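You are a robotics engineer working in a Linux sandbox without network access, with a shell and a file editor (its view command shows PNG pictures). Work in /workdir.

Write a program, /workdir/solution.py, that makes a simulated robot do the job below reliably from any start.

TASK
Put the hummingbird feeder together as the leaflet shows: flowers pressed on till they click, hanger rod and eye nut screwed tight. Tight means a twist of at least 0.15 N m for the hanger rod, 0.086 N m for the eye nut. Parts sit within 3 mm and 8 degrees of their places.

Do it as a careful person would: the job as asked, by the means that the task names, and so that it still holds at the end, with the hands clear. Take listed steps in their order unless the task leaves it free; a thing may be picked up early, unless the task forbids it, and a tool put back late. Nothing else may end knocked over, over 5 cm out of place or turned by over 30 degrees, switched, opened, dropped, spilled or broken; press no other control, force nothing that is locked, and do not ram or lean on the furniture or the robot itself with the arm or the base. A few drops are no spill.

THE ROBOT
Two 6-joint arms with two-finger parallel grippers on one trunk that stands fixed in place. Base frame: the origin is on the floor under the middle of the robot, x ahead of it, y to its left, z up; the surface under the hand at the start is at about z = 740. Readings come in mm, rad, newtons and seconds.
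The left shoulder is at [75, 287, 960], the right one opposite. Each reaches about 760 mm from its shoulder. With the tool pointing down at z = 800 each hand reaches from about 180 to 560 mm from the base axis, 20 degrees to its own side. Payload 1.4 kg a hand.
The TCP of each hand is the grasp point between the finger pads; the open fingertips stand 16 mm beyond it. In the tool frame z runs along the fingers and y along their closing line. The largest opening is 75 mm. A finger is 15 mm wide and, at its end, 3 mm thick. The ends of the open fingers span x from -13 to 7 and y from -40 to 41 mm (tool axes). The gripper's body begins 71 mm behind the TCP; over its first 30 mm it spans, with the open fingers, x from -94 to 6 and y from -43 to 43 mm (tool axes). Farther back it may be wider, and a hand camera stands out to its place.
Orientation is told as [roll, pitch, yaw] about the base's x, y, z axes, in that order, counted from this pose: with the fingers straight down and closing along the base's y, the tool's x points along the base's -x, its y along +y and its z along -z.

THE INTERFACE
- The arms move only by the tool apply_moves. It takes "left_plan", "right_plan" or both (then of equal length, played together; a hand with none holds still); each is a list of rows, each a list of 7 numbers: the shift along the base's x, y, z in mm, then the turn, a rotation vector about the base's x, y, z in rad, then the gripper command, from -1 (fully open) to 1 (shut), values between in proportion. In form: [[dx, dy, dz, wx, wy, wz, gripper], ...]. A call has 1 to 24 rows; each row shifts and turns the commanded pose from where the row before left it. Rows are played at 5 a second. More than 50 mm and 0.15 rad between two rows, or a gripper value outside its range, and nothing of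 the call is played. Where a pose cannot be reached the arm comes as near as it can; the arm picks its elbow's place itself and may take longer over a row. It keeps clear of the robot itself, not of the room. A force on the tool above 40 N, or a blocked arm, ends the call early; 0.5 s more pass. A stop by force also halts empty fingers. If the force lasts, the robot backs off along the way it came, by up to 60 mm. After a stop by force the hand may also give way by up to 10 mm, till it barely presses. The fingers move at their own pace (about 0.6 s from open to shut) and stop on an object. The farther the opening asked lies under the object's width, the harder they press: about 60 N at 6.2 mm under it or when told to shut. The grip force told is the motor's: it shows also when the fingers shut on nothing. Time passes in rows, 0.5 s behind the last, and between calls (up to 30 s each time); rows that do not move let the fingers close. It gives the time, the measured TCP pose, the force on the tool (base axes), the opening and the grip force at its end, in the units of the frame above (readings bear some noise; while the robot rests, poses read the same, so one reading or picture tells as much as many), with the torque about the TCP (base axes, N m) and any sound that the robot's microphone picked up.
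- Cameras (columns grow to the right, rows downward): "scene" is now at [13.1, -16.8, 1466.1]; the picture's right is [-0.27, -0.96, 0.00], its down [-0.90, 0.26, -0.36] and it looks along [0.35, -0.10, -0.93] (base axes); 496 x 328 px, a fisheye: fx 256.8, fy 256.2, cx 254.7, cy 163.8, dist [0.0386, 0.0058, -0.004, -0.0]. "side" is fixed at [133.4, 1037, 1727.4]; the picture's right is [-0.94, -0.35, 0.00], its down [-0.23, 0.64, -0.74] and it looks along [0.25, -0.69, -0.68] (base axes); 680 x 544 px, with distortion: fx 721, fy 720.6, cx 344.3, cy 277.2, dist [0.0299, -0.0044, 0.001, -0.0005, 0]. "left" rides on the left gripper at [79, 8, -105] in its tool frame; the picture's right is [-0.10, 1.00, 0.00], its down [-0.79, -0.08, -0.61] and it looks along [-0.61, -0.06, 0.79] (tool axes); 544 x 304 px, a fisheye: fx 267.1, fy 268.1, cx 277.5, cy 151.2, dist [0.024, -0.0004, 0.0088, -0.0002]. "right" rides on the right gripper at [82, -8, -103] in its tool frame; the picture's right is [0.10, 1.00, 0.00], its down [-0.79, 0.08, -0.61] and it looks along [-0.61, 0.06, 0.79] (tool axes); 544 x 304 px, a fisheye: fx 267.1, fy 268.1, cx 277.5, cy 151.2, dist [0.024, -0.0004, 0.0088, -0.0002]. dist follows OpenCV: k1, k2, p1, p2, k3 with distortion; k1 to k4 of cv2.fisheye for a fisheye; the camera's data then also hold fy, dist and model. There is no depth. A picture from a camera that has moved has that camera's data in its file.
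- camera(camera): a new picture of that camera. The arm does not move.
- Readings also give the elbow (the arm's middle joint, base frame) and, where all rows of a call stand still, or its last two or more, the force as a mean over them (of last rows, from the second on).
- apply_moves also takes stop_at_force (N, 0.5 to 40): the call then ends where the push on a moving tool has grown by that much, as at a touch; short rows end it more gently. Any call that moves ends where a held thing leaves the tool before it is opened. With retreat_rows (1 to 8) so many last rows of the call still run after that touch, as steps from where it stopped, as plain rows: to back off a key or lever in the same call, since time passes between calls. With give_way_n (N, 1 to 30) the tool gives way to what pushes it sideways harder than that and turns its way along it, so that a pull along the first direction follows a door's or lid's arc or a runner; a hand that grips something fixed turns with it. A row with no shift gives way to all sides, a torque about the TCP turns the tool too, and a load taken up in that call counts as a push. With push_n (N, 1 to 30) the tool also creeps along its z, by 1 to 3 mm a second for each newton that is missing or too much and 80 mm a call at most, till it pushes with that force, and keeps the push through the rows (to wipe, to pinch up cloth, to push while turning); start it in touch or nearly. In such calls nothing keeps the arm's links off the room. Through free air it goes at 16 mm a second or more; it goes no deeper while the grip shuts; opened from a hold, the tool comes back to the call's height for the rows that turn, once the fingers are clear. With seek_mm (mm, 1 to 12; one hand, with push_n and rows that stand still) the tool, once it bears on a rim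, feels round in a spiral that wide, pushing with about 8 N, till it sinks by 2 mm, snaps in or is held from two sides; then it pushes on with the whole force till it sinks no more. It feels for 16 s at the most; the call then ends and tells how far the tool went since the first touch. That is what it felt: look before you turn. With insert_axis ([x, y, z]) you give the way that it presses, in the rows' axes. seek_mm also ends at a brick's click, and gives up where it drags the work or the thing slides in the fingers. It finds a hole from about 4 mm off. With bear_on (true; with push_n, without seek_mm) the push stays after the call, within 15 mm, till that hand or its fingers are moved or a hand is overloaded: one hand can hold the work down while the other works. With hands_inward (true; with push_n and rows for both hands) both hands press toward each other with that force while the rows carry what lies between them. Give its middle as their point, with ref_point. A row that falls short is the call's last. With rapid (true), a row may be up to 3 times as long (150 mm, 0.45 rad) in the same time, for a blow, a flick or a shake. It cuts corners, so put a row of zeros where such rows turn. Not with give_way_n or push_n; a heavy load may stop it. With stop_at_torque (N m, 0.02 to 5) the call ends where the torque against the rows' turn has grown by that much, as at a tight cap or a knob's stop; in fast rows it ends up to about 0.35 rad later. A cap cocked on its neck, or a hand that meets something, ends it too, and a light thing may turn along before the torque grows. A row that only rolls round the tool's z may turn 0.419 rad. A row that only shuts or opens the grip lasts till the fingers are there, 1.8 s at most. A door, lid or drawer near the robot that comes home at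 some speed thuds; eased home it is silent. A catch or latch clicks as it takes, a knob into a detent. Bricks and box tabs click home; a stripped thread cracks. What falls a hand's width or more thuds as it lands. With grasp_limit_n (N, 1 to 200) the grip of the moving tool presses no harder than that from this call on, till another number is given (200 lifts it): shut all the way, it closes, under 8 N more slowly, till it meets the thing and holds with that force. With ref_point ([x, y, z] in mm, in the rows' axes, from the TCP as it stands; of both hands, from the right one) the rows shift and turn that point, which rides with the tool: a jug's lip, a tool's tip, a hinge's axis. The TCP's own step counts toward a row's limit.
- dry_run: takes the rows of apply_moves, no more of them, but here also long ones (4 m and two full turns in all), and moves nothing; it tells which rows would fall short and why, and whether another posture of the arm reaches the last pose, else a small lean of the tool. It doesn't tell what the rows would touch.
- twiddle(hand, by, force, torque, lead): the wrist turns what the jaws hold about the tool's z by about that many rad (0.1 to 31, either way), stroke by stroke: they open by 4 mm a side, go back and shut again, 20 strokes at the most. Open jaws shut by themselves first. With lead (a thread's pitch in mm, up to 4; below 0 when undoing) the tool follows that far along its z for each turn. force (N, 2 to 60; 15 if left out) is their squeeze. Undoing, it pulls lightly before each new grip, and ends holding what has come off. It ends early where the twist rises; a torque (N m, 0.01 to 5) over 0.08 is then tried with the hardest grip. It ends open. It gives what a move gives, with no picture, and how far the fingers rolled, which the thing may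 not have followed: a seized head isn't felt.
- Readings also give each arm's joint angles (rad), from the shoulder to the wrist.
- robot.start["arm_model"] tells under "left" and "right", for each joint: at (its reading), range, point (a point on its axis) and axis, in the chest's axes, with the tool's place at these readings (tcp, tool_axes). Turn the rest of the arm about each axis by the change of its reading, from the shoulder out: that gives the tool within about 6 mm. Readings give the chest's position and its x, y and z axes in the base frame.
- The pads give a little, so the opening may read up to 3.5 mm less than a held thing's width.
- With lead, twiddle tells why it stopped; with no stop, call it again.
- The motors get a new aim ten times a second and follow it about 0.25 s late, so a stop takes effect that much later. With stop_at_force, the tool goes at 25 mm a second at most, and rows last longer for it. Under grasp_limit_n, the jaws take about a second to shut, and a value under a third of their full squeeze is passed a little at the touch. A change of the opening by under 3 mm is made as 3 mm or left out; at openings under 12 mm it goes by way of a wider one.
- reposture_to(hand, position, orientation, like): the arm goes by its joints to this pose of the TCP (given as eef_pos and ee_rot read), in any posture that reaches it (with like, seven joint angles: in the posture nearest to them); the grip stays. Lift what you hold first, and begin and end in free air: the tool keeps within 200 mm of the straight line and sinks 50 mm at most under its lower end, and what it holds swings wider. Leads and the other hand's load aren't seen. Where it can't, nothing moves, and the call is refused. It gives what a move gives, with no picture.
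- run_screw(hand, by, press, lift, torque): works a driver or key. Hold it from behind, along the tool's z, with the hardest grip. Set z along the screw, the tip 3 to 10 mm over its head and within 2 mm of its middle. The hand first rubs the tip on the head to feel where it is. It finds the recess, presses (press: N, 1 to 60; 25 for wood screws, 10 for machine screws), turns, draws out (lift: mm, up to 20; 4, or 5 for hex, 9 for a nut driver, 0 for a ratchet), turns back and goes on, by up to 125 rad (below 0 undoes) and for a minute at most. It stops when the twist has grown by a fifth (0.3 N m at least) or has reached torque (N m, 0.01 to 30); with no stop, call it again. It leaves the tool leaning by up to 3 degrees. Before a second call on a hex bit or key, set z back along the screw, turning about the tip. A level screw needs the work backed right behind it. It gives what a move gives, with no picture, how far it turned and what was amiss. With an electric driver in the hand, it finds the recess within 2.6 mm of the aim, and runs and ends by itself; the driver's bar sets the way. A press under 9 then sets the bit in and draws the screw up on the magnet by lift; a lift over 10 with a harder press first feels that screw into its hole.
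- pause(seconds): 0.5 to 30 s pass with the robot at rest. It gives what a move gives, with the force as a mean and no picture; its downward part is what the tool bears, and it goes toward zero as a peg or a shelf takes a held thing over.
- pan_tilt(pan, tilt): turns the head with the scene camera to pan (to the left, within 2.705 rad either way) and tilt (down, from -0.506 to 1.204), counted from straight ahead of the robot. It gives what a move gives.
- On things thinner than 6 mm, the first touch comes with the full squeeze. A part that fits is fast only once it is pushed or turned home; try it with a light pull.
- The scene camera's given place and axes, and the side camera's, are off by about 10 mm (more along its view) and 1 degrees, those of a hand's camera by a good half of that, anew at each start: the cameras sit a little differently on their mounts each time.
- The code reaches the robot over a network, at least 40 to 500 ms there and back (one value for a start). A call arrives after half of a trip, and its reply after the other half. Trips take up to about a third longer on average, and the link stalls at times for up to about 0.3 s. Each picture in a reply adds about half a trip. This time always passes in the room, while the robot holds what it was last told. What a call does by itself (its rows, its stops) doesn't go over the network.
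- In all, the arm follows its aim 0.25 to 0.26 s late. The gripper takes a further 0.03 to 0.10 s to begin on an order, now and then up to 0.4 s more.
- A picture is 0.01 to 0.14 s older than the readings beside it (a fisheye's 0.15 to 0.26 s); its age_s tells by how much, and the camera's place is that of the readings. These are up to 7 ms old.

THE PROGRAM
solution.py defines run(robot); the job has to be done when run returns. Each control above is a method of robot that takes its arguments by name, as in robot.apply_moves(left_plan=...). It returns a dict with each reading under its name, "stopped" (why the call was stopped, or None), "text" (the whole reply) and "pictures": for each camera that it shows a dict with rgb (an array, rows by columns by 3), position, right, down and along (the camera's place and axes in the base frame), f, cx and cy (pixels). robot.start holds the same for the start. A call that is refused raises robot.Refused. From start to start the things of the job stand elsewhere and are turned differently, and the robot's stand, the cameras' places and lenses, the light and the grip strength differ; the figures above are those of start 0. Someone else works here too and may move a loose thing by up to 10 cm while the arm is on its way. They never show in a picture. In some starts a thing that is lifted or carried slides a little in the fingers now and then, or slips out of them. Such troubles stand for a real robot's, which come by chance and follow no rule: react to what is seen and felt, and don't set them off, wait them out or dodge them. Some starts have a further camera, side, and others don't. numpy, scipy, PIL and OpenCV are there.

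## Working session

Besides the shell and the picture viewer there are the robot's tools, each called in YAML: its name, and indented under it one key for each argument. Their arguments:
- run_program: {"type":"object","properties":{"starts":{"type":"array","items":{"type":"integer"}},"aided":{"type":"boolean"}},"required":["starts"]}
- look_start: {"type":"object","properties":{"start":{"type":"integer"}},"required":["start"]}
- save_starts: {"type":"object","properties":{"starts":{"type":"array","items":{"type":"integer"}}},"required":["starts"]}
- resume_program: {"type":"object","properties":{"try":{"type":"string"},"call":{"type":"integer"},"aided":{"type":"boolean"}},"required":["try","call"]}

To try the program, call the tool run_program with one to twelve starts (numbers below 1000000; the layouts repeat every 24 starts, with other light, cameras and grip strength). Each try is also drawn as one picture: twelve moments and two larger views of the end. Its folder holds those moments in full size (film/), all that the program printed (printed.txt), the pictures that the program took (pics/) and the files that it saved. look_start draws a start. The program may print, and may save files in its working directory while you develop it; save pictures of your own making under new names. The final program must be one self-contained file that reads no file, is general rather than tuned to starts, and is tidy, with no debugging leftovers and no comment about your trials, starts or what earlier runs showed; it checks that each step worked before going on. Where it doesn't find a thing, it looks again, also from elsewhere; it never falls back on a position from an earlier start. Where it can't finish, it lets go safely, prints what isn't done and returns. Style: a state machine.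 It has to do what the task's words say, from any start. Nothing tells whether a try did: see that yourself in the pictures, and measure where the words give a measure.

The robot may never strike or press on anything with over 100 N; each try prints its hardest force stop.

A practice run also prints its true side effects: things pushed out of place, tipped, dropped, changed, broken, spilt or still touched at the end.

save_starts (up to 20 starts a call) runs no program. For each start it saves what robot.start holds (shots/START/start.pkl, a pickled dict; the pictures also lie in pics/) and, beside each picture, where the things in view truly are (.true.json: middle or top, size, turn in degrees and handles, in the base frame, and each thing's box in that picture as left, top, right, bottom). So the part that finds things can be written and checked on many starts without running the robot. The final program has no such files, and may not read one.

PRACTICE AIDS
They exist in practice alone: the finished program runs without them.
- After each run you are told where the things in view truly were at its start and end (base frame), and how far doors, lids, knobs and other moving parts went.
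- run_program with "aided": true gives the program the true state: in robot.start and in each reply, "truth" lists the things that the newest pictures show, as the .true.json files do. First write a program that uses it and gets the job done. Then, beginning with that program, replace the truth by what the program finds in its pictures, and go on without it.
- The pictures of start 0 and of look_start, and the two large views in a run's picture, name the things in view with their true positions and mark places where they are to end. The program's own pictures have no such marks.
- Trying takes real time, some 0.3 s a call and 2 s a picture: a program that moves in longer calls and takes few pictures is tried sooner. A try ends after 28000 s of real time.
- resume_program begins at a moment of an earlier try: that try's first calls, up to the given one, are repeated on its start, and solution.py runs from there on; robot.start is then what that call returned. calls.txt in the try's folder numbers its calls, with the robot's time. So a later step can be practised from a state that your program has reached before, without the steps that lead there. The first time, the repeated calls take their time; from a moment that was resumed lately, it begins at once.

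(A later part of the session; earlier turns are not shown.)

```bash
cd /workdir && cat src/p1*.py src/p2*.py
```

```text
"""Put the hummingbird feeder together.

A Kalman filter learns the arms' true geometry and the parts' poses from the outlines seen by the cameras.
A state machine then takes the parts in the leaflet's order, fits each one and checks it by sight and feel.
Lengths are in mm, angles in rad, poses are 4 x 4 matrices.
"""
import itertools
import math
import re

import cv2
import numpy as np

PI = math.pi
TABLE_Z = 740.0
UP = np.array([0.0, 0.0, 1.0])
SIDES = {"left": 1, "right": -1}


class Trouble(Exception):
    """A step did not go as it should."""


# ---------------------------------------------------------------- rigid motions

def norm(v):
    return float(np.linalg.norm(v))


def unit(v):
    v = np.asarray(v, float)
    return v / np.maximum(np.linalg.norm(v, axis=-1, keepdims=True), 1e-12)


def wrap(angle, period=2 * PI):
    return (angle + period / 2) % period - period / 2


def skew(v):
    return np.array([[0.0, -v[2], v[1]], [v[2], 0.0, -v[0]], [-v[1], v[0], 0.0]])


def rotation(vector):
    return cv2.Rodrigues(np.array(vector, float))[0]


def rotvec(R):
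    v = np.array([R[2, 1] - R[1, 2], R[0, 2] - R[2, 0], R[1, 0] - R[0, 1]]) / 2
    sine, cosine = norm(v), (np.trace(R) - 1) / 2
    if sine < 1e-6:
        return v if cosine > 0 else PI * unit((R + np.eye(3))[np.argmax(np.diag(R))])
    return v * math.atan2(sine, cosine) / sine


def rot_x(a):
    return rotation([a, 0, 0])


def rot_y(a):
    return rotation([0, a, 0])


def rot_z(a):
    return rotation([0, 0, a])


def turn_onto(a, b):
    """The smallest rotation that takes direction a to direction b."""
    axis = np.cross(a, b)
    angle = math.atan2(norm(axis), np.dot(a, b))
    return rotation((unit(axis) if norm(axis) > 1e-9 else unit(np.cross(a, [0.6, 0.8, 0]))) * angle)


def pose(R=None, t=(0, 0, 0)):
    T = np.eye(4)
    if R is not None:
        T[:3, :3] = R
    T[:3, 3] = t
    return T


def inv(T):
    return pose(T[:3, :3].T, -T[:3, :3].T @ T[:3, 3])


def act(T, points):
    return np.asarray(points, float) @ T[:3, :3].T + T[:3, 3]


def shifted(T, by):
    return pose(T[:3, :3], T[:3, 3] + by)


def nudged(T, step):
    """T shifted by step[:3] and turned by step[3:] about its own origin."""
    return pose(rotation(step[3:]) @ T[:3, :3], T[:3, 3] + step[:3])


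def difference(A, B):
    """The step that nudges B onto A."""
    return np.r_[A[:3, 3] - B[:3, 3], rotvec(A[:3, :3] @ B[:3, :3].T)]


def lever(offset):
    """Carries a small step over to a point that lies at this offset."""
    M = np.eye(6)
    M[:3, 3:] = -skew(offset)
    return M


def both(R):
    return np.kron(np.eye(2), R)


def lean(T):
    """The angle between a pose's z axis and the vertical."""
    return math.acos(min(1.0, max(-1.0, T[2, 2])))


def azimuth(v):
    return math.atan2(v[1], v[0])


def circle(radius, count, z=0.0):
    a = np.arange(count) * 2 * PI / count
    return np.c_[radius * np.cos(a), radius * np.sin(a), np.full(count, z)]


# ---------------------------------------------------------------- arm kinematics

DOWN = np.diag([-1.0, 1.0, -1.0])
Q_HOME = np.array([0, 0, PI / 2, PI / 2, PI / 2, 0])
Q_LOW = np.array([-2.583, -1.535, 0.26, -1.535, 0.035, -2.059])
Q_HIGH = np.array([3.019, 2.059, 3.054, 1.535, 3.106, 2.059])
JOINT_POINTS = np.array([[60, 0, 919], [80, 0, 960], [80, 0, 1224], [325, 0, 1284], [325, 0, 1210], [325, 0, 1174.7]])


def arm_base(side):
    return np.array([60.0, 300.0 * SIDES[side], 919.0])


def forward(side, q):
    """The tool's pose, and its step for a small turn of each joint."""
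    s = SIDES[side]
    axes = np.array([[0, 0, -s], [0, 1, 0], [0, 1, 0], [0, 1, 0], [s, 0, 0], [0, 0, s]], float)
    points = JOINT_POINTS + [0, 300 * s, 0]
    T = np.eye(4)
    for j in range(6):
        R = rotation(axes[j] * (q[j] - Q_HOME[j]))
        joint = pose(R, points[j] - R @ points[j])
        points[j], axes[j] = act(T, points[j]), T[:3, :3] @ axes[j]
        T = T @ joint
    T = T @ pose(DOWN, [281, 300 * s, 1043.7])
    return T, np.vstack([np.cross(axes, T[:3, 3] - points).T, axes.T])


def inverse(side, T):
    """Joint angles for one pose or a stack of poses; NaN where the arm is too short."""
    s = SIDES[side]
    R = T[..., :3, :3]
    wrist = T[..., :3, 3] - 44 * R[..., 0] - 166.3 * R[..., 2] - [60, 300 * s, 960]
    swing = np.arctan2(wrist[..., 1], wrist[..., 0])
    cos, sin = np.cos(swing)[..., None], np.sin(swing)[..., None]
    ahead, across = cos * R[..., 0, :] + sin * R[..., 1, :], cos * R[..., 1, :] - sin * R[..., 0, :]
    pitch = np.arctan2(-ahead[..., 2], -R[..., 2, 2])
    sway = np.arcsin(np.clip(across[..., 2], -1, 1))
    roll = np.arctan2(-across[..., 0], across[..., 1])
    out = np.hypot(wrist[..., 0], wrist[..., 1]) - 20 + 74 * np.sin(pitch)
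    up = wrist[..., 2] + 74 * np.cos(pitch)
    span, upper, fore = np.hypot(out, up), 264.0, math.hypot(245, 60)
    with np.errstate(invalid="ignore"):
        shoulder = np.arctan2(out, up) - np.arccos((upper ** 2 + span ** 2 - fore ** 2) / (2 * upper * span))
        elbow = np.arccos((span ** 2 - upper ** 2 - fore ** 2) / (2 * upper * fore)) - math.atan2(245, 60)
    return np.stack([-s * swing, shoulder, PI / 2 + elbow, PI / 2 + pitch - shoulder - elbow,
                     PI / 2 + s * sway, s * roll], -1)


def slack(q):
    """How far the joints are from their limits; negative where they are out of reach."""
    return np.nan_to_num(np.minimum(q - Q_LOW, Q_HIGH - q), nan=-1.0).min(-1)


def stance(side, swing, radius, height, tilt=0.0, sway=0.0, roll=0.0):
    """Joint angles for a tool pose given round the arm's base; swing counts toward the other arm."""
    s = SIDES[side]
    R = rot_z(-s * swing)
    place = arm_base(side) * [1, 1, 0] + R @ [radius, 0, height]
    return inverse(side, pose(R @ rot_y(-tilt) @ rot_x(s * sway) @ rot_z(s * roll) @ DOWN, place))


def joints_read(side, reading):
    """The joint readings, refined with the more finely told tool pose."""
    q = np.array(reading[side + "_joint angles"])[[0, 1, 3, 4, 5, 6]]
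    roll, pitch, yaw = reading[side + "_ee_rot"]
    told = pose(rot_z(yaw) @ rot_y(pitch) @ rot_x(roll) @ DOWN, reading[side + "_eef_pos"])
    T, J = forward(side, q)
    weight = 1 / np.array([0.05] * 3 + [3e-4] * 3)
    A = np.vstack([J * weight[:, None], np.eye(6) / 3e-4])
    return q + np.linalg.lstsq(A, np.r_[difference(told, T) * weight, np.zeros(6)], rcond=None)[0]


# ---------------------------------------------------------------- pictures

TABLE, RED, GREEN, YELLOW, BRASS, WHITE, WOOD, BLACK, THIN_BRASS = range(9)
# Mean and spread of log(R / G), log(G / B) and log(G), each relative to the table's colour.
COLOURS = np.float32([
    [[0.0, 0.0, -0.05], [0.12, 0.07, 0.35]], [[1.5, 0.0, -1.1], [0.4, 0.17, 0.5]],
    [[-0.1, 0.33, -0.65], [0.2, 0.11, 0.45]], [[0.62, 1.15, 0.0], [0.15, 0.35, 0.4]],
    [[0.68, 1.0, -0.5], [0.22, 0.35, 0.55]], [[0.45, 0.0, 0.2], [0.11, 0.08, 0.3]],
    [[0.75, 0.35, -0.25], [0.12, 0.1, 0.35]], [[0.38, 0.0, -1.15], [0.16, 0.12, 0.4]],
    [[0.26, 0.33, -0.25], [0.12, 0.14, 0.4]]])


def sample(image, uv):
    """Bilinear values of an image at an array of pixel positions."""
    flat = np.float32(uv).reshape(-1, 2)
    padded = np.pad(flat, ((0, 1000 - len(flat) % 1000), (0, 0))).reshape(-1, 1000, 2)
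    values = cv2.remap(image, padded, None, cv2.INTER_LINEAR, borderMode=cv2.BORDER_REPLICATE)
    return values.reshape(-1, *image.shape[2:])[:len(flat)].reshape(uv.shape[:-1] + image.shape[2:])


class View:
    """A fisheye picture with the likelihood of each colour at each pixel."""

    def __init__(self, picture, table_colour):
        self.focal = np.array([picture["f"], picture.get("fy", picture["f"])])
        self.centre = np.array([picture["cx"], picture["cy"]])
        self.dist = np.array(picture["dist"])[:4]
        self.rgb = np.float32(picture["rgb"])
        self.size = np.array(self.rgb.shape[1::-1])
        smooth = cv2.GaussianBlur(self.rgb, (0, 0), 0.6)
        logs = np.log(smooth + 8)
        some = logs[::4, ::4].reshape(-1, 3)
        teal = some[(some[:, 1] - some[:, 0] > 0.18) & (abs(some[:, 1] - some[:, 2]) < 0.16)
                    & (some[:, 1] > 4.4) & (some[:, 1] < 5.4)]
        self.table_colour = np.median(teal, 0) if len(teal) > 0.12 * len(some) else table_colour
        logs -= self.table_colour
        tint = np.stack([logs[..., 0] - logs[..., 1], logs[..., 1] - logs[..., 2], logs[..., 1]], -1)
        odds = np.stack([-0.5 * (((tint - mean) / spread) ** 2).sum(-1) - np.log(spread.prod())
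                         for mean, spread in COLOURS])
        odds = np.exp(0.6 * (odds - odds.max(0)))
        self.colour = np.float32(odds / odds.sum(0))
        self.colour[BRASS] += self.colour[YELLOW] + self.colour[THIN_BRASS] * np.clip(tint[..., 1] / 0.6, 0, 1)
        self.colour[YELLOW] = self.colour[BRASS]
        self.brightness = tint[..., 2]
        self.glare = np.float32((smooth[..., 1] > 238) & (smooth[..., 2] > 170))
        self.blind = np.zeros(self.rgb.shape[:2], np.float32)

    def bend(self, angle):
        u = angle * angle
        return angle * (1 + u * (self.dist[0] + u * (self.dist[1] + u * (self.dist[2] + u * self.dist[3]))))

    def project(self, points):
        r = np.maximum(np.hypot(points[..., 0], points[..., 1]), 1e-9)
        angle = np.minimum(np.arctan2(r, points[..., 2]), 1.6)
        return points[..., :2] * (self.bend(angle) / r)[..., None] * self.focal + self.centre

    def rays(self, uv):
        m = (uv - self.centre) / self.focal
        r = np.maximum(np.linalg.norm(m, axis=-1), 1e-9)
        angles = np.linspace(0, 1.5, 600)
        angle = np.interp(r, self.bend(angles), angles)
        return np.concatenate([m * (np.sin(angle) / r)[..., None], np.cos(angle)[..., None]], -1)

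    def shows(self, uv):
        return ((uv > 3) & (uv < self.size - 4)).all(-1) & (sample(self.blind, uv) < 0.1)

    def slopes(self, points, normals):
        """Pixels that each point moves along its normal for a mm of each camera coordinate."""
        uv = self.project(points)
        return np.stack([((self.project(points + 0.01 * e) - uv) * normals).sum(-1) * 100 for e in np.eye(3)], -1)


# ---------------------------------------------------------------- shapes

class Lathe:
    """A solid of revolution from its (radius, height) profile, with the outside to the right of the profile.

    One of colour -1 hides what is behind it but has no edges that can be relied on.
    """

    def __init__(self, profile, colour, T=None, flush=-1):
        self.profile, self.colour, self.flush = np.array(profile, float), colour, flush
        self.T = pose() if T is None else T
        self.run = np.diff(self.profile, axis=0)
        self.length = np.linalg.norm(self.run, axis=1)
        self.normal = np.c_[self.run[:, 1], -self.run[:, 0]] / self.length[:, None]
        self.level = (self.normal * self.profile[:-1]).sum(1)
        self.face = np.cumsum(np.r_[0, (self.normal[1:] * self.normal[:-1]).sum(1) < 0.83])
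        self.middle = UP * (self.profile[:, 1].min() + self.profile[:, 1].max()) / 2
        self.radius = np.hypot(self.profile[:, 0], self.profile[:, 1] - self.middle[2]).max() + 0.1

    def cast(self, eye, rays):
        """The distance along each ray to the solid, and the face that is hit."""
        depth, face = np.full(len(rays), np.inf), np.zeros(len(rays), int)
        to_middle = self.middle - eye
        near = to_middle @ to_middle - (rays @ to_middle) ** 2 < self.radius ** 2
        if not near.any():
            return depth, face
        d = rays[near]
        a, b, c, dz = (d[:, :2] ** 2).sum(1)[:, None], (d[:, :2] @ eye[:2])[:, None], eye[:2] @ eye[:2], d[:, 2:]
        nr, nz = self.normal.T
        k = self.level - nz * eye[2]
        A, B, C = nr ** 2 * a - (nz * dz) ** 2, nr ** 2 * b + k * nz * dz, nr ** 2 * c - k * k
        root = np.sqrt(np.maximum(B * B - A * C, 0))
        A = np.where(abs(A) < 1e-12, 1e-12, A)
        best = np.inf
        for t in ((-B - root) / A, (-B + root) / A):
            r = np.sqrt(np.maximum(a * t * t + 2 * b * t + c, 0)) - self.profile[:-1, 0]
            z = eye[2] + dz * t - self.profile[:-1, 1]
            along = r * self.run[:, 0] + z * self.run[:, 1]
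            hit = (t > 0) & (abs(r * nr + z * nz) < 1e-3) & (along >= 0) & (along <= self.length ** 2)
            best = np.minimum(best, np.where(hit, t, np.inf))
        depth[near], face[near] = best.min(1), self.face[best.argmin(1)]
        return depth, face

    def edges(self, eye, spacing):
        """Points on the rims and flanks that show as edges from the eye, with tangents and outward normals."""
        distance, bearing = math.hypot(eye[0], eye[1]), azimuth(eye)
        rows = [np.zeros((0, 6))]
        closed = np.allclose(self.profile[0], self.profile[-1])
        for i, (nr, nz) in enumerate(self.normal):
            if (i or closed) and self.profile[i, 0] > 0.3:
                a = np.linspace(0, 2 * PI, max(8, int(2 * PI * self.profile[i, 0] / spacing)), endpoint=False)
                first, second = (self.normal[j, 0] * distance * np.cos(a - bearing) + self.normal[j, 1] * eye[2]
                                 > self.level[j] for j in (i - 1, i))
                a = a[(first ^ second) | (first & second & (self.normal[i - 1] @ self.normal[i] < 0.83))]
                rows.append(np.c_[np.full((len(a), 5), [i, 0, 0, *unit(self.normal[i - 1] + self.normal[i])]), a])
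            rise, count = self.level[i] - nz * eye[2], int(self.length[i] / spacing + 0.5)
            if count and abs(rise) < abs(nr * distance):
                for sign in (-1, 1):
                    a = bearing + sign * math.acos(rise / (nr * distance))
                    rows += [[[i, (k + 0.5) / count, 1, nr, nz, a]] for k in range(count)]
        rows = np.vstack(rows)
        i, cos, sin = rows[:, 0].astype(int), np.cos(rows[:, 5]), np.sin(rows[:, 5])
        points, flanks, normals = (np.c_[v[:, 0] * cos, v[:, 0] * sin, v[:, 1]] for v in (
            self.profile[i] + self.run[i] * rows[:, 1:2], unit(self.run[i]), rows[:, 3:5]))
        return points, np.where(rows[:, 2:3] > 0, flanks, np.c_[-sin, cos, 0 * cos]), normals


def cast(solids, rays):
    """Depth, colour and face of the nearest of the (lathe, pose in the camera) pairs along each ray."""
    depth, colour, face = np.full(len(rays), np.inf), np.full(len(rays), -1), np.full(len(rays), -1)
    for k, (lathe, T) in enumerate(solids):
        d, f = lathe.cast(inv(T)[:3, 3], rays @ T[:3, :3])
        nearer = d < depth
        depth[nearer], colour[nearer] = d[nearer], lathe.colour
        face[nearer] = np.where(f[nearer] == lathe.flush, 9999, f[nearer] + 20 * k)
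    return depth, colour, face


def placed(shape, T):
    return [(lathe, T @ lathe.T) for lathe in shape]


class Outline:
    """Points on the visible edges of a thing, in its own frame, with the colours due on either side."""

    def __init__(self, points, normals, inner, outer, trust):
        self.points, self.normals, self.inner, self.outer, self.trust = points, normals, inner, outer, trust
        golden = np.isin(inner, (YELLOW, BRASS)) & np.isin(outer, (YELLOW, BRASS))
        self.border = (inner != outer) & ~golden

    def only(self, keep):
        return Outline(self.points[keep], self.normals[keep], self.inner[keep], self.outer[keep], self.trust[keep])

    def colour_at(self, images, uv):
        """The likelihood of each point's own colour at its row of pixel positions."""
        values = np.zeros(uv.shape[:-1], np.float32)
        for colour in np.unique(self.inner):
            values[self.inner == colour] = sample(images[colour], uv[self.inner == colour])
        return values


def outline(view, shape, T, others, spacing):
    """The outline of a shape at pose T in the camera, among other solids that may hide it."""
    own = placed(shape, T)
    rows = []
    for lathe, M in own:
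        if lathe.colour >= 0:
            points, tangents, normals = lathe.edges(inv(M)[:3, 3], spacing)
            rows.append(np.c_[act(M, points), tangents @ M[:3, :3].T, normals @ M[:3, :3].T])
    rows = np.vstack(rows)
    rows = rows[view.shows(view.project(rows[:, :3]))]
    lifted = rows[:, :3] + 0.05 * rows[:, 6:]
    rows = rows[cast(own + others, unit(lifted))[0] > np.linalg.norm(lifted, axis=1) - 0.3]
    uv = view.project(rows[:, :3])
    n = unit(view.project(rows[:, :3] + 0.1 * rows[:, 3:6]) - uv)[:, ::-1] * [-1, 1]
    probes = view.rays(np.vstack([uv + k * n for k in (-2.2, -0.25, 0.25, 2.2)]))
    depth, colour, face = (v.reshape(4, -1) for v in cast(own + others, probes))
    clean = (face[0] == face[1]) & (face[2] == face[3])
    thin = (colour[1] != colour[2]) & (colour[0] == colour[3])
    keep = np.where(colour[1] == colour[2], clean & (face[1] != face[2]),
                    thin | (colour[0] == colour[1]) & (colour[3] == colour[2]))
    flip = depth[1] > depth[2]
    n[flip] *= -1
    inner, outer = np.where(flip, colour[2], colour[1]), np.where(flip, colour[1], colour[2])
    trust = np.where(thin, 0.1, np.where(clean, 1, 0.3))
    return Outline(act(inv(T), rows[:, :3]), n, inner, outer, trust).only(keep & (inner >= 0))


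# ---------------------------------------------------------------- fitting outlines to a picture

def find_edges(view, line, uv, reach):
    """How far along its normal the picture's edge lies from each outline point, and how clear it is (0 to 1)."""
    s = np.arange(-int(2 * reach) - 6, int(2 * reach) + 7) * 0.5
    probes = uv[:, None] + line.normals[:, None] * s[:, None]
    along = 0.8 * (line.normals[:, ::-1] * [1, -1])[:, None]
    rgb = sum(sample(view.rgb, probes + k * along) for k in (-1, 0, 1)) / 3
    slope, contrast = np.zeros((2, *probes.shape[:2]))
    slope[:, 2:-2] = np.linalg.norm(rgb[:, 4:] - rgb[:, :-4] + rgb[:, 3:-1] - rgb[:, 1:-3], axis=2) / 3
    shaded_green = 0.5 * sample(view.colour[BLACK], probes) * (line.inner == GREEN)[:, None]
    own = line.colour_at(view.colour, probes) + shaded_green
    inside = np.maximum(own[:, :-6], own[:, 2:-4])
    contrast[:, 3:-3] = np.where(line.border[:, None], inside - own[:, 6:], np.minimum(own[:, :-6], own[:, 6:]))
    peak = (slope >= np.roll(slope, 1, 1)) & (slope > np.roll(slope, -1, 1)) & (abs(s) <= reach) & (slope > 2.5)
    clear = peak * np.clip(contrast, 0, 1) * slope / (slope + 8)
    i, j = np.arange(len(uv)), np.clip((clear / (1 + (s / reach) ** 2)).argmax(1), 1, len(s) - 2)
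    before, top, after = slope[i, j - 1], slope[i, j], slope[i, j + 1]
    offset = s[j] + 0.25 * np.clip((before - after) / np.minimum(before - 2 * top + after, -1e-6), -1, 1)
    return offset, np.where(clear[i, j] > 0.12, clear[i, j], 0)


def edge_jacobian(view, line, T):
    """Pixels that each outline point moves along its normal for a step of the thing."""
    points = act(T, line.points)
    slopes = view.slopes(points, line.normals)
    return np.c_[slopes, np.cross(points - T[:3, 3], slopes)]


def align(view, line, T, covariance):
    """Slides an outline through the two ways in which its picture is least certain.

    Returns the best step, the colour contrast there, and the doubt in pixels that is left.
    """
    line = line.only(line.border)
    line = line.only(slice(None, None, len(line.points) // 120 + 1))
    values, vectors = np.linalg.eigh(covariance)
    root = vectors * np.sqrt(np.maximum(values, 0))
    _, pixels, ways = np.linalg.svd(edge_jacobian(view, line, T) @ root / math.sqrt(len(line.points) / 2),
                                    full_matrices=False)
    stride = max(1.2, pixels[0] / 8)
    axes = [np.arange(-n, n + 1) * stride / max(p, 1e-6) for p in pixels[:2] for n in [int(3.2 * p / stride)]]
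    grid = np.stack(np.meshgrid(*axes), -1).reshape(-1, 2)
    steps = grid @ ways[:2] @ root.T
    points = act(T, line.points)[:, None]
    uv = view.project(points + steps[:, :3] + np.cross(steps[:, 3:], points - T[:3, 3]))
    images = {c: cv2.GaussianBlur(view.colour[c], (0, 0), 0.5 * stride) for c in np.unique(line.inner)}
    n = line.normals[:, None] * max(stride, 1.5)
    inside = np.maximum(line.colour_at(images, uv - n), line.colour_at(images, uv - n / 2))
    contrast = ((inside - line.colour_at(images, uv + 1.3 * n)) * view.shows(uv)).mean(0)
    best = np.argmax(contrast - 0.008 * (grid ** 2).sum(1))
    return steps[best], contrast[best], max(stride, pixels[2])


def overlap(view, shape, T, others, kind):
    """How well a shape covers the patch of its colour in the picture (0 to 1), and how bright that patch is."""
    middle = act(T, kind.middle)
    half = 1.25 * view.focal[0] * kind.span / norm(middle) + 2
    uv = view.project(middle) + np.stack(np.meshgrid(*[np.linspace(-half, half, 56)] * 2), -1)
    rays = view.rays(uv).reshape(-1, 3)
    depth, colour, _ = (v.reshape(56, 56) for v in cast(placed(shape, T), rays))
    free = view.shows(uv) & (cast(others, rays)[0].reshape(56, 56) >= depth)
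    due = cv2.GaussianBlur(np.float32(colour == kind.colour), (0, 0), 0.3 + 20 / half) * free
    free = free * cv2.dilate(np.float32(due > 0.1), np.ones((15, 15), np.uint8)) * (1 - 0.8 * sample(view.glare, uv))
    seen = sample(view.colour[kind.colour], uv)
    shared = np.minimum(due, seen) * free
    return (shared.sum() / max((np.maximum(due, seen) * free).sum(), 1e-6),
            (shared * sample(view.brightness, uv)).sum() / max(shared.sum(), 1e-6))


class Fit:
    """The pose of a thing in a picture, as a step from the expected pose, and the evidence for it."""

    def __init__(self, view, trace, T, covariance):
        self.step, self.score, self.count, self.surprise = np.zeros(6), 0.0, 0, 0.0
        self.line = trace(T)
        if self.line.border.sum() < 10:
            return
        prior = np.linalg.inv(covariance + np.diag([1e-3] * 3 + [1e-8] * 3))
        self.step, _, doubt = align(view, self.line, T, covariance)
        reaches = [r for r in (7, 5, 3.5) if r < 2 + 2 * doubt] + [2.2, 1.6]
        for reach in reaches:
            now = nudged(T, self.step)
            if reach in (reaches[0], 2.2):
                self.line = trace(now)
            if self.line.border.sum() < 10:
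                self.count = self.score = 0
                return
            self.improve(view, now, prior, reach)
        self.surprise = math.sqrt(self.step @ prior @ self.step)

    def improve(self, view, now, prior, reach):
        line = self.line
        uv = view.project(act(now, line.points))
        offset, clear = find_edges(view, line, uv, reach)
        weight = clear * line.trust * np.where(line.border, 1, 0.6 * (reach < 3)) / 0.3 ** 2
        weight *= min(1, 60 / max(1, (line.trust * (clear > 0)).sum()))
        # Three further unknowns take up what all edges share: a swelling and a shift of the picture.
        J = np.c_[edge_jacobian(view, line, now), line.border, line.normals]
        seen = offset + J[:, :6] @ self.step + 0.15 * line.border
        shared = np.diag([0] * 6 + [1 / 0.25 ** 2, 1 / 0.12 ** 2, 1 / 0.12 ** 2])
        x = np.r_[self.step, 0, 0, 0]
        for _ in range(4):
            w = weight / (1 + ((seen - J @ x) / (0.3 * reach)) ** 2)
            info, pull = (J.T * w) @ J + shared, J.T @ (w * seen)
            x = np.linalg.solve(info + np.pad(prior, (0, 3)), pull)
        self.step = x[:6]
        gain = info[:6, 6:] @ np.linalg.inv(info[6:, 6:])
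        self.info, self.pull = info[:6, :6] - gain @ info[6:, :6], pull[:6] - gain @ pull[6:]
        self.matched = (clear > 0) * np.exp(-0.5 * ((seen - J @ x) / 0.8) ** 2)
        counted = np.where(line.border, 1, 0.3) * np.where(self.matched > 0.3, 1, 1 - 0.8 * sample(view.glare, uv))
        self.count, self.score = int(line.border.sum()), float(self.matched @ counted / counted.sum())


# ---------------------------------------------------------------- the fingers as seen by the hand's camera

FINGER = np.array([[-61.23, 3.03, -46.73], [-15.27, -0.04, 3.57], [-3.85, 0.1, 16.57], [6.31, 0.18, 16.7],
                   [7.34, 2.45, 15.97], [7.55, 7.19, -11.59], [8.4, 19.29, -42.97]])


def nominal_mount(side):
    along = unit([-0.609, -0.0594 * SIDES[side], 0.791])
    down = unit(np.cross(along, [-0.097 * SIDES[side], 0.995, 0]))
    return pose(np.array([np.cross(down, along), down, along]).T, [79, 7.6 * SIDES[side], -104.5])


def finger_outline(view, T, opening):
    """The outline of both fingers, for the tool at pose T in the camera."""
    points, normals = [], []
    for sign in (-1, 1):
        corners = (FINGER + [0, opening / 2, 0]) * [1, sign, 1]
        for a, b, count in zip(corners, corners[1:], (24, 5, 3, 2, 12, 14)):
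            points.append(a + np.outer((np.arange(count) + 0.5) / count, b - a))
            run = view.project(act(T, points[-1] + 0.001 * (b - a))) - view.project(act(T, points[-1]))
            normals.append(unit(run)[:, ::-1] * [sign, -sign])
    points, normals = np.vstack(points), np.vstack(normals)
    return Outline(points, normals, np.full(len(points), BLACK), np.full(len(points), -1), np.ones(len(points)))


def hide_hand(view, T, opening):
    """Marks the pixels that the fingers and the gripper's body cover."""
    corners = np.vstack([FINGER, [[9, 26, -52], [12, 33, -72], [-90, 33, -72], [-90, 3, -72]]])
    finger = np.vstack([np.linspace(a, b, 6) for a, b in zip(corners, np.roll(corners, -1, 0))]) + [0, opening / 2, 0]
    body = np.vstack([np.linspace([10, -75, -62], [10, 75, -62], 12), np.linspace([10, 75, -110], [10, -75, -110], 12)])
    for polygon in (finger, finger * [1, -1, 1], body):
        cv2.fillPoly(view.blind, [np.int32(view.project(act(T, polygon)).round())], 1)
    view.blind = cv2.dilate(view.blind, np.ones((7, 7), np.uint8))
```

```bash
cd /workdir && cat src/p3*.py src/p4*.py
```

```text
# ---------------------------------------------------------------- the parts

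class Kind:
    """What is known of a part beforehand.

    The plain shape is round; the full one has the spokes, pegs or petals, which repeat by the period.
    The hull is a set of rings round it, each from an inner to an outer radius and from one height to another.
    Each rest is a tilt about x and the height of the part's origin when it lies so on the table.
    """

    def __init__(self, name, colour, hull, plain, full=None, period=0.0, rests=()):
        self.name, self.colour, self.hull, self.period = name, colour, np.array(hull, float), period
        self.plain, self.full = plain, full or plain
        self.rests = [(0.0, 0.0), *rests]
        self.radius, self.height = self.hull[:, 1].max(), self.hull[:, 3].max()
        self.middle = UP * self.height / 2
        self.span = math.hypot(self.radius, self.height / 2)

    def distance(self, points):
        """How far points in the part's frame lie outside its hull."""
        r, z = np.hypot(points[..., :1], points[..., 1:2]), points[..., 2:]
        inner, outer, low, high = self.hull.T
        across, along = np.maximum(np.where(inner > 0, inner - r, -99), r - outer), np.maximum(low - z, z - high)
        return (np.hypot(np.maximum(across, 0), np.maximum(along, 0)) + np.minimum(np.maximum(across, along), 0)).min(-1)

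    def cloud(self):
        """Points all over the hull."""
        return np.vstack([circle(r, int(r / 2.6) + 4, z) for inner, outer, low, high in self.hull
                          for r in np.linspace(inner, outer, int((outer - inner) / 18) + 2)
                          for z in np.linspace(low, high, int((high - low) / 18) + 2)])


class EyeNut(Kind):
    def distance(self, points):
        barrel = np.maximum(np.hypot(points[..., 0], points[..., 1]) - 10, abs(points[..., 2] - 7.6) - 7.6)
        eye = np.hypot(np.hypot(points[..., 0], points[..., 2] - 33) - 13.4, points[..., 1]) - 2.8
        return np.minimum(barrel, eye)

    def cloud(self):
        return np.vstack([circle(10, 8), circle(10, 8, 15.2), act(EYE[0].T, circle(16.2, 12))])


def ring_of(count, profile, colour, T, flush=-1):
    return [Lathe(profile, colour, pose(rot_z(2 * PI * k / count)) @ T, flush) for k in range(count)]


PEG_CIRCLE = 44.0
HOOPS = [Lathe([(66.8, 0), (71.15, 0), (71.15, 8.45), (66.8, 8.45), (66.8, 0)], GREEN),
         Lathe([(90.8, 11.4), (93.9, 11.4), (96, 13.5), (96, 17.4), (93.9, 19.5), (90.8, 19.5), (88.7, 17.4),
                (88.7, 13.5), (90.8, 11.4)], GREEN)]
SPOKES = ring_of(8, [(2.6, 0), (2.6, 22.9)], GREEN, pose(rot_y(1.06), [71, 0, 3.3]))
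LID = [Lathe([(4.24, 0), (65.9, 0), (65.9, 3), (11.9, 6), (11.9, 24), (4.24, 24), (4.24, 0)], RED)]
PEGS = ring_of(5, [(8.8, 2), (8.8, 8), (3.33, 8), (3.33, 13.6), (2.5, 14.6), (0, 14.6)], RED, pose(t=[PEG_CIRCLE, 0, 0]))
CALYX = [(3.3, 6), (3.3, 0), (7.87, 0), (7.87, 9.1), (12.3, 17.45)]
PETALS = ring_of(5, [(0, 17.45), (6.28, 17.45), (6.28, 18.3), (0, 18.3)], YELLOW, pose(t=[7.28, 0, 0]), 2)
BARREL = [Lathe([(4.17, 3), (4.17, 0), (9.85, 0), (9.85, 15.4), (4.6, 19), (0, 19)], BRASS)]
EYE = [Lathe(circle(2.7, 12)[[*range(12), 0], :2] + [13.5, 0], BRASS, pose(rot_x(PI / 2), [0, 0, 33]))]
ROD_SOCKET = [Lathe([(30, 0), (30, 8), (13.5, 8)], -1)]

DISH = Kind("dish", RED, [(0, 73, 0, 24), (0, 64.4, 0, 36), (0, 4, 0, 73)], [
    Lathe([(0, 0), (46.6, 0), (63, 19.5)], -1),
    Lathe([(63, 19.5), (73, 19.8), (73, 23.7), (64.4, 23.7), (64.4, 35.6), (61.2, 35.6),
           (61.2, 20.1), (44.4, 3.9), (8.6, 3.9), (6.7, 35.8), (0, 35.8)], RED),
    Lathe([(0, 35.8), (4, 35.8), (4, 72), (3, 73), (0, 73)], BRASS)])
RING = Kind("perch ring", GREEN, [(66.8, 71.2, 0, 8.5), (88.7, 96, 11.4, 19.5)], HOOPS, HOOPS + SPOKES, PI / 4)
COVER = Kind("cover", RED, [(0, 66, 0, 6), (35, 53, 0, 14.6), (0, 11.9, 0, 24)], LID, LID + PEGS, 2 * PI / 5)
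FLOWER = Kind("flower", YELLOW, [(0, 7.9, 0, 18.3), (0, 13.5, 13, 18.3)],
              [Lathe(CALYX + [(12.8, 17.5), (12.8, 18.3), (0, 18.3)], YELLOW)],
              [Lathe(CALYX + [(3.5, 17.5), (3.5, 18.4), (1.8, 18.4), (1.8, 10)], YELLOW, flush=6)] + PETALS,
              2 * PI / 5, [(PI, 18.3), (1.29, 7.56)])
ROD = Kind("hanger rod", BRASS, [(0, 13, 0, 22), (0, 4, 0, 105), (0, 9.9, 49.6, 51.8)], [
    Lathe([(4.2, 5), (4.2, 0), (13, 0), (13, 19.2), (3.95, 24.6), (3.95, 49.6), (9.85, 49.6), (9.85, 51.8), (2.9, 51.8),
           (2.9, 104.2), (2.1, 105), (0, 105)], BRASS)], rests=[(1.67, 14.85)])
GUARD = Kind("rain guard", WHITE, [(0, 70, 0, 9), (0, 50, 0, 17), (0, 11.9, 0, 34)], [
    Lathe([(3.2, 15), (68, 0), (70.1, 0), (70.1, 2.7), (44.5, 13.8), (11.9, 18.6), (11.9, 34), (3.2, 34), (3.2, 15)], WHITE)])
MOAT = Kind("ant moat", GREEN, [(0, 23, 0, 23.2)], [
    Lathe([(3.4, 0), (20.75, 0), (22.9, 21.3), (19.7, 21.3), (18.75, 3.3), (8.07, 3.3), (8.07, 23.2), (3.4, 23.2),
           (3.4, 0)], GREEN)], rests=[(PI, 23.2), (1.47, 20.65)])
NUT = EyeNut("eye nut", BRASS, [(0, 10, 0, 49.2), (0, 16.2, 22, 44)], BARREL + EYE, period=PI, rests=[(1.798, 13.17)])
KIT = [DISH, RING, COVER, FLOWER, FLOWER, FLOWER, FLOWER, FLOWER, ROD, GUARD, MOAT, NUT]


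class Hold:
    """A way to grasp a part: at a point that lies so deep beyond the TCP, with the fingers so far apart.

    Without a closing direction they may close any way across the part's axis; slant is how far they may be off it.
    A low hold lies so near the table that it is taken with the fingers' corners resting there.
    """

    def __init__(self, point, depth, width, closing=None, slant=0.0, for_fitting=False, low=False):
        self.point, self.in_tool = np.array(point, float), np.array([3.9 if low else depth / 10, 0, depth])
        self.width, self.closing, self.slant, self.for_fitting, self.low = width, closing, slant, for_fitting, low


HOLDS = {
    DISH: [Hold((0, 0, 62), 0, 8, for_fitting=True)],
    RING: [Hold(92.35 * way + 15.4 * UP, 7, 7.3, way, for_fitting=True) for way in circle(1, 16)[1::2]],
    COVER: [Hold((0, 0, 16), 10, 23.8, for_fitting=True), Hold((0, 0, 20), 10, 23.8)],
    FLOWER: [Hold((0, 0, 17.5), 6, 26, for_fitting=True), Hold((0, 0, 17.5), 11, 26)],
    ROD: [Hold((0, 0, 50.7), 0, 19.7, for_fitting=True), Hold((0, 0, 72), 0, 5.8), Hold((0, 0, 80), 11, 5.8)],
    GUARD: [Hold((0, 0, 27), 10, 23.8, for_fitting=True), Hold((0, 0, 30), 10, 23.8)],
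    MOAT: [Hold((0, 0, 20), 3, 45.6, for_fitting=True), Hold((0, 0, 19), 11, 45.6)],
    NUT: [Hold((0, 0, 36), 0, 5.6, (0, 1, 0), for_fitting=True), Hold((0, 0, 33), 12.7, 32.4, (1, 0, 0), low=True),
          Hold((0, 0, 7), 10, 20, (1, 0, 0), 0.3), Hold((0, 0, 11.2), 10, 22.4, (0, 0, 1), 0.4)]}


class Body:
    """One part. Its pose is told in the tool's frame while a hand holds it, else in the base frame."""

    def __init__(self, kind, slot):
        self.kind, self.slot = kind, slot
        self.T = None
        self.hand = None
        self.rest = int(kind is NUT)
        self.lost = True
        self.sure = False
        self.turn_known = False
        self.turn_matters = bool(kind.period)
        self.fitted = False
        self.buried = False
        self.socketed = kind is ROD

    def shape(self, detailed=True):
        return (self.kind.full if detailed and self.turn_known else self.kind.plain) + ROD_SOCKET * self.socketed


# ---------------------------------------------------------------- the filter

class Chain:
    """How an arm truly lies against its readings: its values are a part of the filter's state."""

    ZERO, SAG, LASH, BASE, MOUNT, PLAY, DRIFT = (slice(a, b) for a, b in itertools.pairwise((0, 6, 12, 18, 24, 30, 36, 39)))
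    SIZE = 39
    MEAN = np.r_[0, 0.02, 0, 0, 0, 0, 0, 0, 0, 0.003, 0.003, 0, -0.002, 0, 0, 0, -0.0015, -0.0013,
                 0, 0, 2.5, 0, -0.02, 0, np.zeros(15)]
    SPREAD = np.r_[[0.035] * 6, 0, 0, 0, 0.0015, 0.0015, 0.002, [0.0008] * 6, 7, 7, 6, 0.01, 0.012, 0.01,
                   [6] * 3, [0.007] * 3, 0.001, 0.001, 0.001, 0.0015, 0.0015, 0.002, [0.4] * 3]

    def __init__(self, side, q, first):
        self.side, self.q, self.slot = side, q, slice(first, first + self.SIZE)
        self.x = self.MEAN.copy()
        self.heading = np.zeros(6)

    def load(self, q):
        """To which side of its slack the hand's weight pulls each joint."""
        T, J = forward(self.side, q)
        return np.tanh(-0.015 * (lever(T[:3, :3] @ [-34, 0, -115]) @ J)[2] / 0.05)

    def offsets(self, q):
        return self.x[self.ZERO] + self.x[self.SAG] * self.load(q) + self.x[self.LASH] * self.heading + self.x[self.PLAY]

    def base(self):
        foot = pose(t=arm_base(self.side))
        return shifted(nudged(foot, self.x[self.BASE]), self.x[self.DRIFT]) @ inv(foot)

    def mount(self):
        return nudged(nominal_mount(self.side), self.x[self.MOUNT])

    def tool(self, q=None, exact=True):
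        q = self.q if q is None else q
        return self.base() @ forward(self.side, q + (self.offsets(q) if exact else self.x[self.ZERO]))[0]

    def joints(self, T, exact=True):
        """The readings at which the tool truly has this pose."""
        q = inverse(self.side, inv(self.base()) @ T)
        if not exact or np.isnan(q).any():
            return q - self.x[self.ZERO]
        return q - self.offsets(q - self.x[self.ZERO])

    def sensitivity(self):
        """The tool's step for a change of each value."""
        T, J = forward(self.side, self.q + self.offsets(self.q))
        return np.hstack([J, J * self.load(self.q), J * self.heading, lever(T[:3, 3] - arm_base(self.side)),
                          np.zeros((6, 6)), J, np.eye(6, 3)])


class World:
    """The estimate of the arms, the cameras and the parts, with one covariance over all of them."""

    HEAD = slice(2 * Chain.SIZE, 2 * Chain.SIZE + 6)

    def __init__(self, start):
        self.chains = {side: Chain(side, joints_read(side, start), k * Chain.SIZE) for k, side in enumerate(SIDES)}
        self.head = np.zeros(6)
        first = self.HEAD.stop
        self.bodies = [Body(kind, slice(first + 6 * k, first + 6 * k + 6)) for k, kind in enumerate(KIT)]
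        self.P = np.diag(np.r_[Chain.SPREAD, Chain.SPREAD, 9, 9, 15, [0.015] * 3, np.zeros(6 * len(KIT))] ** 2)

    def known(self):
        return [body for body in self.bodies if not body.lost]

    def pose(self, body):
        return self.chains[body.hand].tool() @ body.T if body.hand else body.T

    def rows(self, slot, block):
        S = np.zeros((6, len(self.P)))
        S[:, slot] = block
        return S

    def tool_frame(self, side):
        """A frame is a pose together with its step, in base axes, for a change of the state."""
        chain = self.chains[side]
        return chain.tool(), self.rows(chain.slot, chain.sensitivity())

    def carried_frame(self, side, T, slot):
        tool, S = self.tool_frame(side)
        R = tool[:3, :3]
        return tool @ T, lever(R @ T[:3, 3]) @ S + self.rows(slot, both(R))

    def body_frame(self, body):
        if body.hand:
            return self.carried_frame(body.hand, body.T, body.slot)
        return body.T, self.rows(body.slot, np.eye(6))

    def mount_slot(self, side):
        first = self.chains[side].slot.start
        return slice(first + Chain.MOUNT.start, first + Chain.MOUNT.stop)

    def camera_frame(self, view):
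        if view.name in SIDES:
            return self.carried_frame(view.name, self.chains[view.name].mount(), self.mount_slot(view.name))
        return view.told @ nudged(pose(), self.head), self.rows(self.HEAD, both(view.told[:3, :3]))

    @staticmethod
    def relative(frame, other):
        """The other frame as seen from the first."""
        (A, SA), (B, SB) = frame, other
        return inv(A) @ B, both(A[:3, :3].T) @ (SB - lever(B[:3, 3] - A[:3, 3]) @ SA)

    def absorb(self, H, info, pull):
        """Takes in evidence, in information form, on the step H times the state's change."""
        PH = self.P @ H.T
        gain = PH @ np.linalg.inv(np.eye(len(H)) + info @ H @ PH)
        change = gain @ pull
        self.P -= gain @ info @ PH.T
        self.P = (self.P + self.P.T) / 2
        for chain in self.chains.values():
            chain.x += change[chain.slot]
        self.head += change[self.HEAD]
        for body in self.bodies:
            if body.T is not None:
                body.T = nudged(body.T, change[body.slot])

    def absorb_fit(self, H, fit, doubt=None):
        """Takes in a fitted outline. The doubt is added to the state's only if the fit calls for it."""
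        bend = 0.3 * (norm(fit.step[:3]) / 20 + norm(fit.step[3:]) / 0.1) ** 2
        floor = np.diag(np.r_[[0.05 + bend] * 3, [0.002 + bend / 100] * 3] ** 2)
        damping = np.linalg.inv(np.eye(6) + fit.info @ floor)
        info, pull = damping @ fit.info, damping @ fit.pull
        if doubt is not None:
            narrow = H @ self.P @ H.T
            gains = [pull @ C @ np.linalg.solve(np.eye(6) + info @ C, pull)
                     for C in (narrow, narrow + H @ doubt @ (H @ doubt).T)]
            if gains[1] - gains[0] > 14:
                self.blur(doubt)
        self.absorb(H, info, pull)

    def require(self, H, step, spread):
        """Takes in that H times the state's change is this step."""
        info = np.diag(np.broadcast_to(spread, len(H)) ** -2.0)
        self.absorb(H, info, info @ step)

    def follow(self, side, q):
        """Notes new joint readings; the farther a joint went, the less is known of its play."""
        chain = self.chains[side]
        moved = q - chain.q
        chain.q = q
        chain.heading = np.clip(chain.heading + moved * (abs(moved) > 0.0008) / 0.003, -1, 1)
        travel = abs(moved) + 0.1 * abs(moved).max()
        keep = np.ones(Chain.SIZE)
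        keep[Chain.PLAY], keep[Chain.DRIFT] = np.exp(-travel / 0.15), math.exp(-travel.max() / 0.3)
        chain.x *= keep
        self.P[chain.slot] *= keep[:, None]
        self.P[:, chain.slot] *= keep
        self.P[chain.slot, chain.slot] += np.diag((1 - keep ** 2) * Chain.SPREAD ** 2)

    def doubt(self, bodies, spread, pivot=None, axes=np.eye(3)):
        """The change of the state for steps of this spread that the bodies make together about a pivot."""
        G = np.zeros((len(self.P), 6))
        pivot = bodies[0].T[:3, 3] if pivot is None else pivot
        for body in bodies:
            G[body.slot] = lever(body.T[:3, 3] - pivot) @ both(axes) * spread
        return G

    def blur(self, doubt):
        self.P += doubt @ doubt.T

    def renew(self, body, T, H):
        """Gives a body a new pose whose error is H times the state's error."""
        self.P[body.slot] = H @ self.P
        self.P[:, body.slot] = self.P @ H.T
        body.T = T

    def place(self, body, T, spread):
        self.renew(body, T, np.zeros((6, len(self.P))))
        body.hand, body.lost = None, False
        self.blur(self.doubt([body], spread))

    def attach(self, body, side):
        self.renew(body, *self.relative(self.tool_frame(side), self.body_frame(body)))
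        body.hand, body.lost, body.socketed = side, False, False

    def detach(self, body):
        self.renew(body, *self.body_frame(body))
        body.hand = None
```

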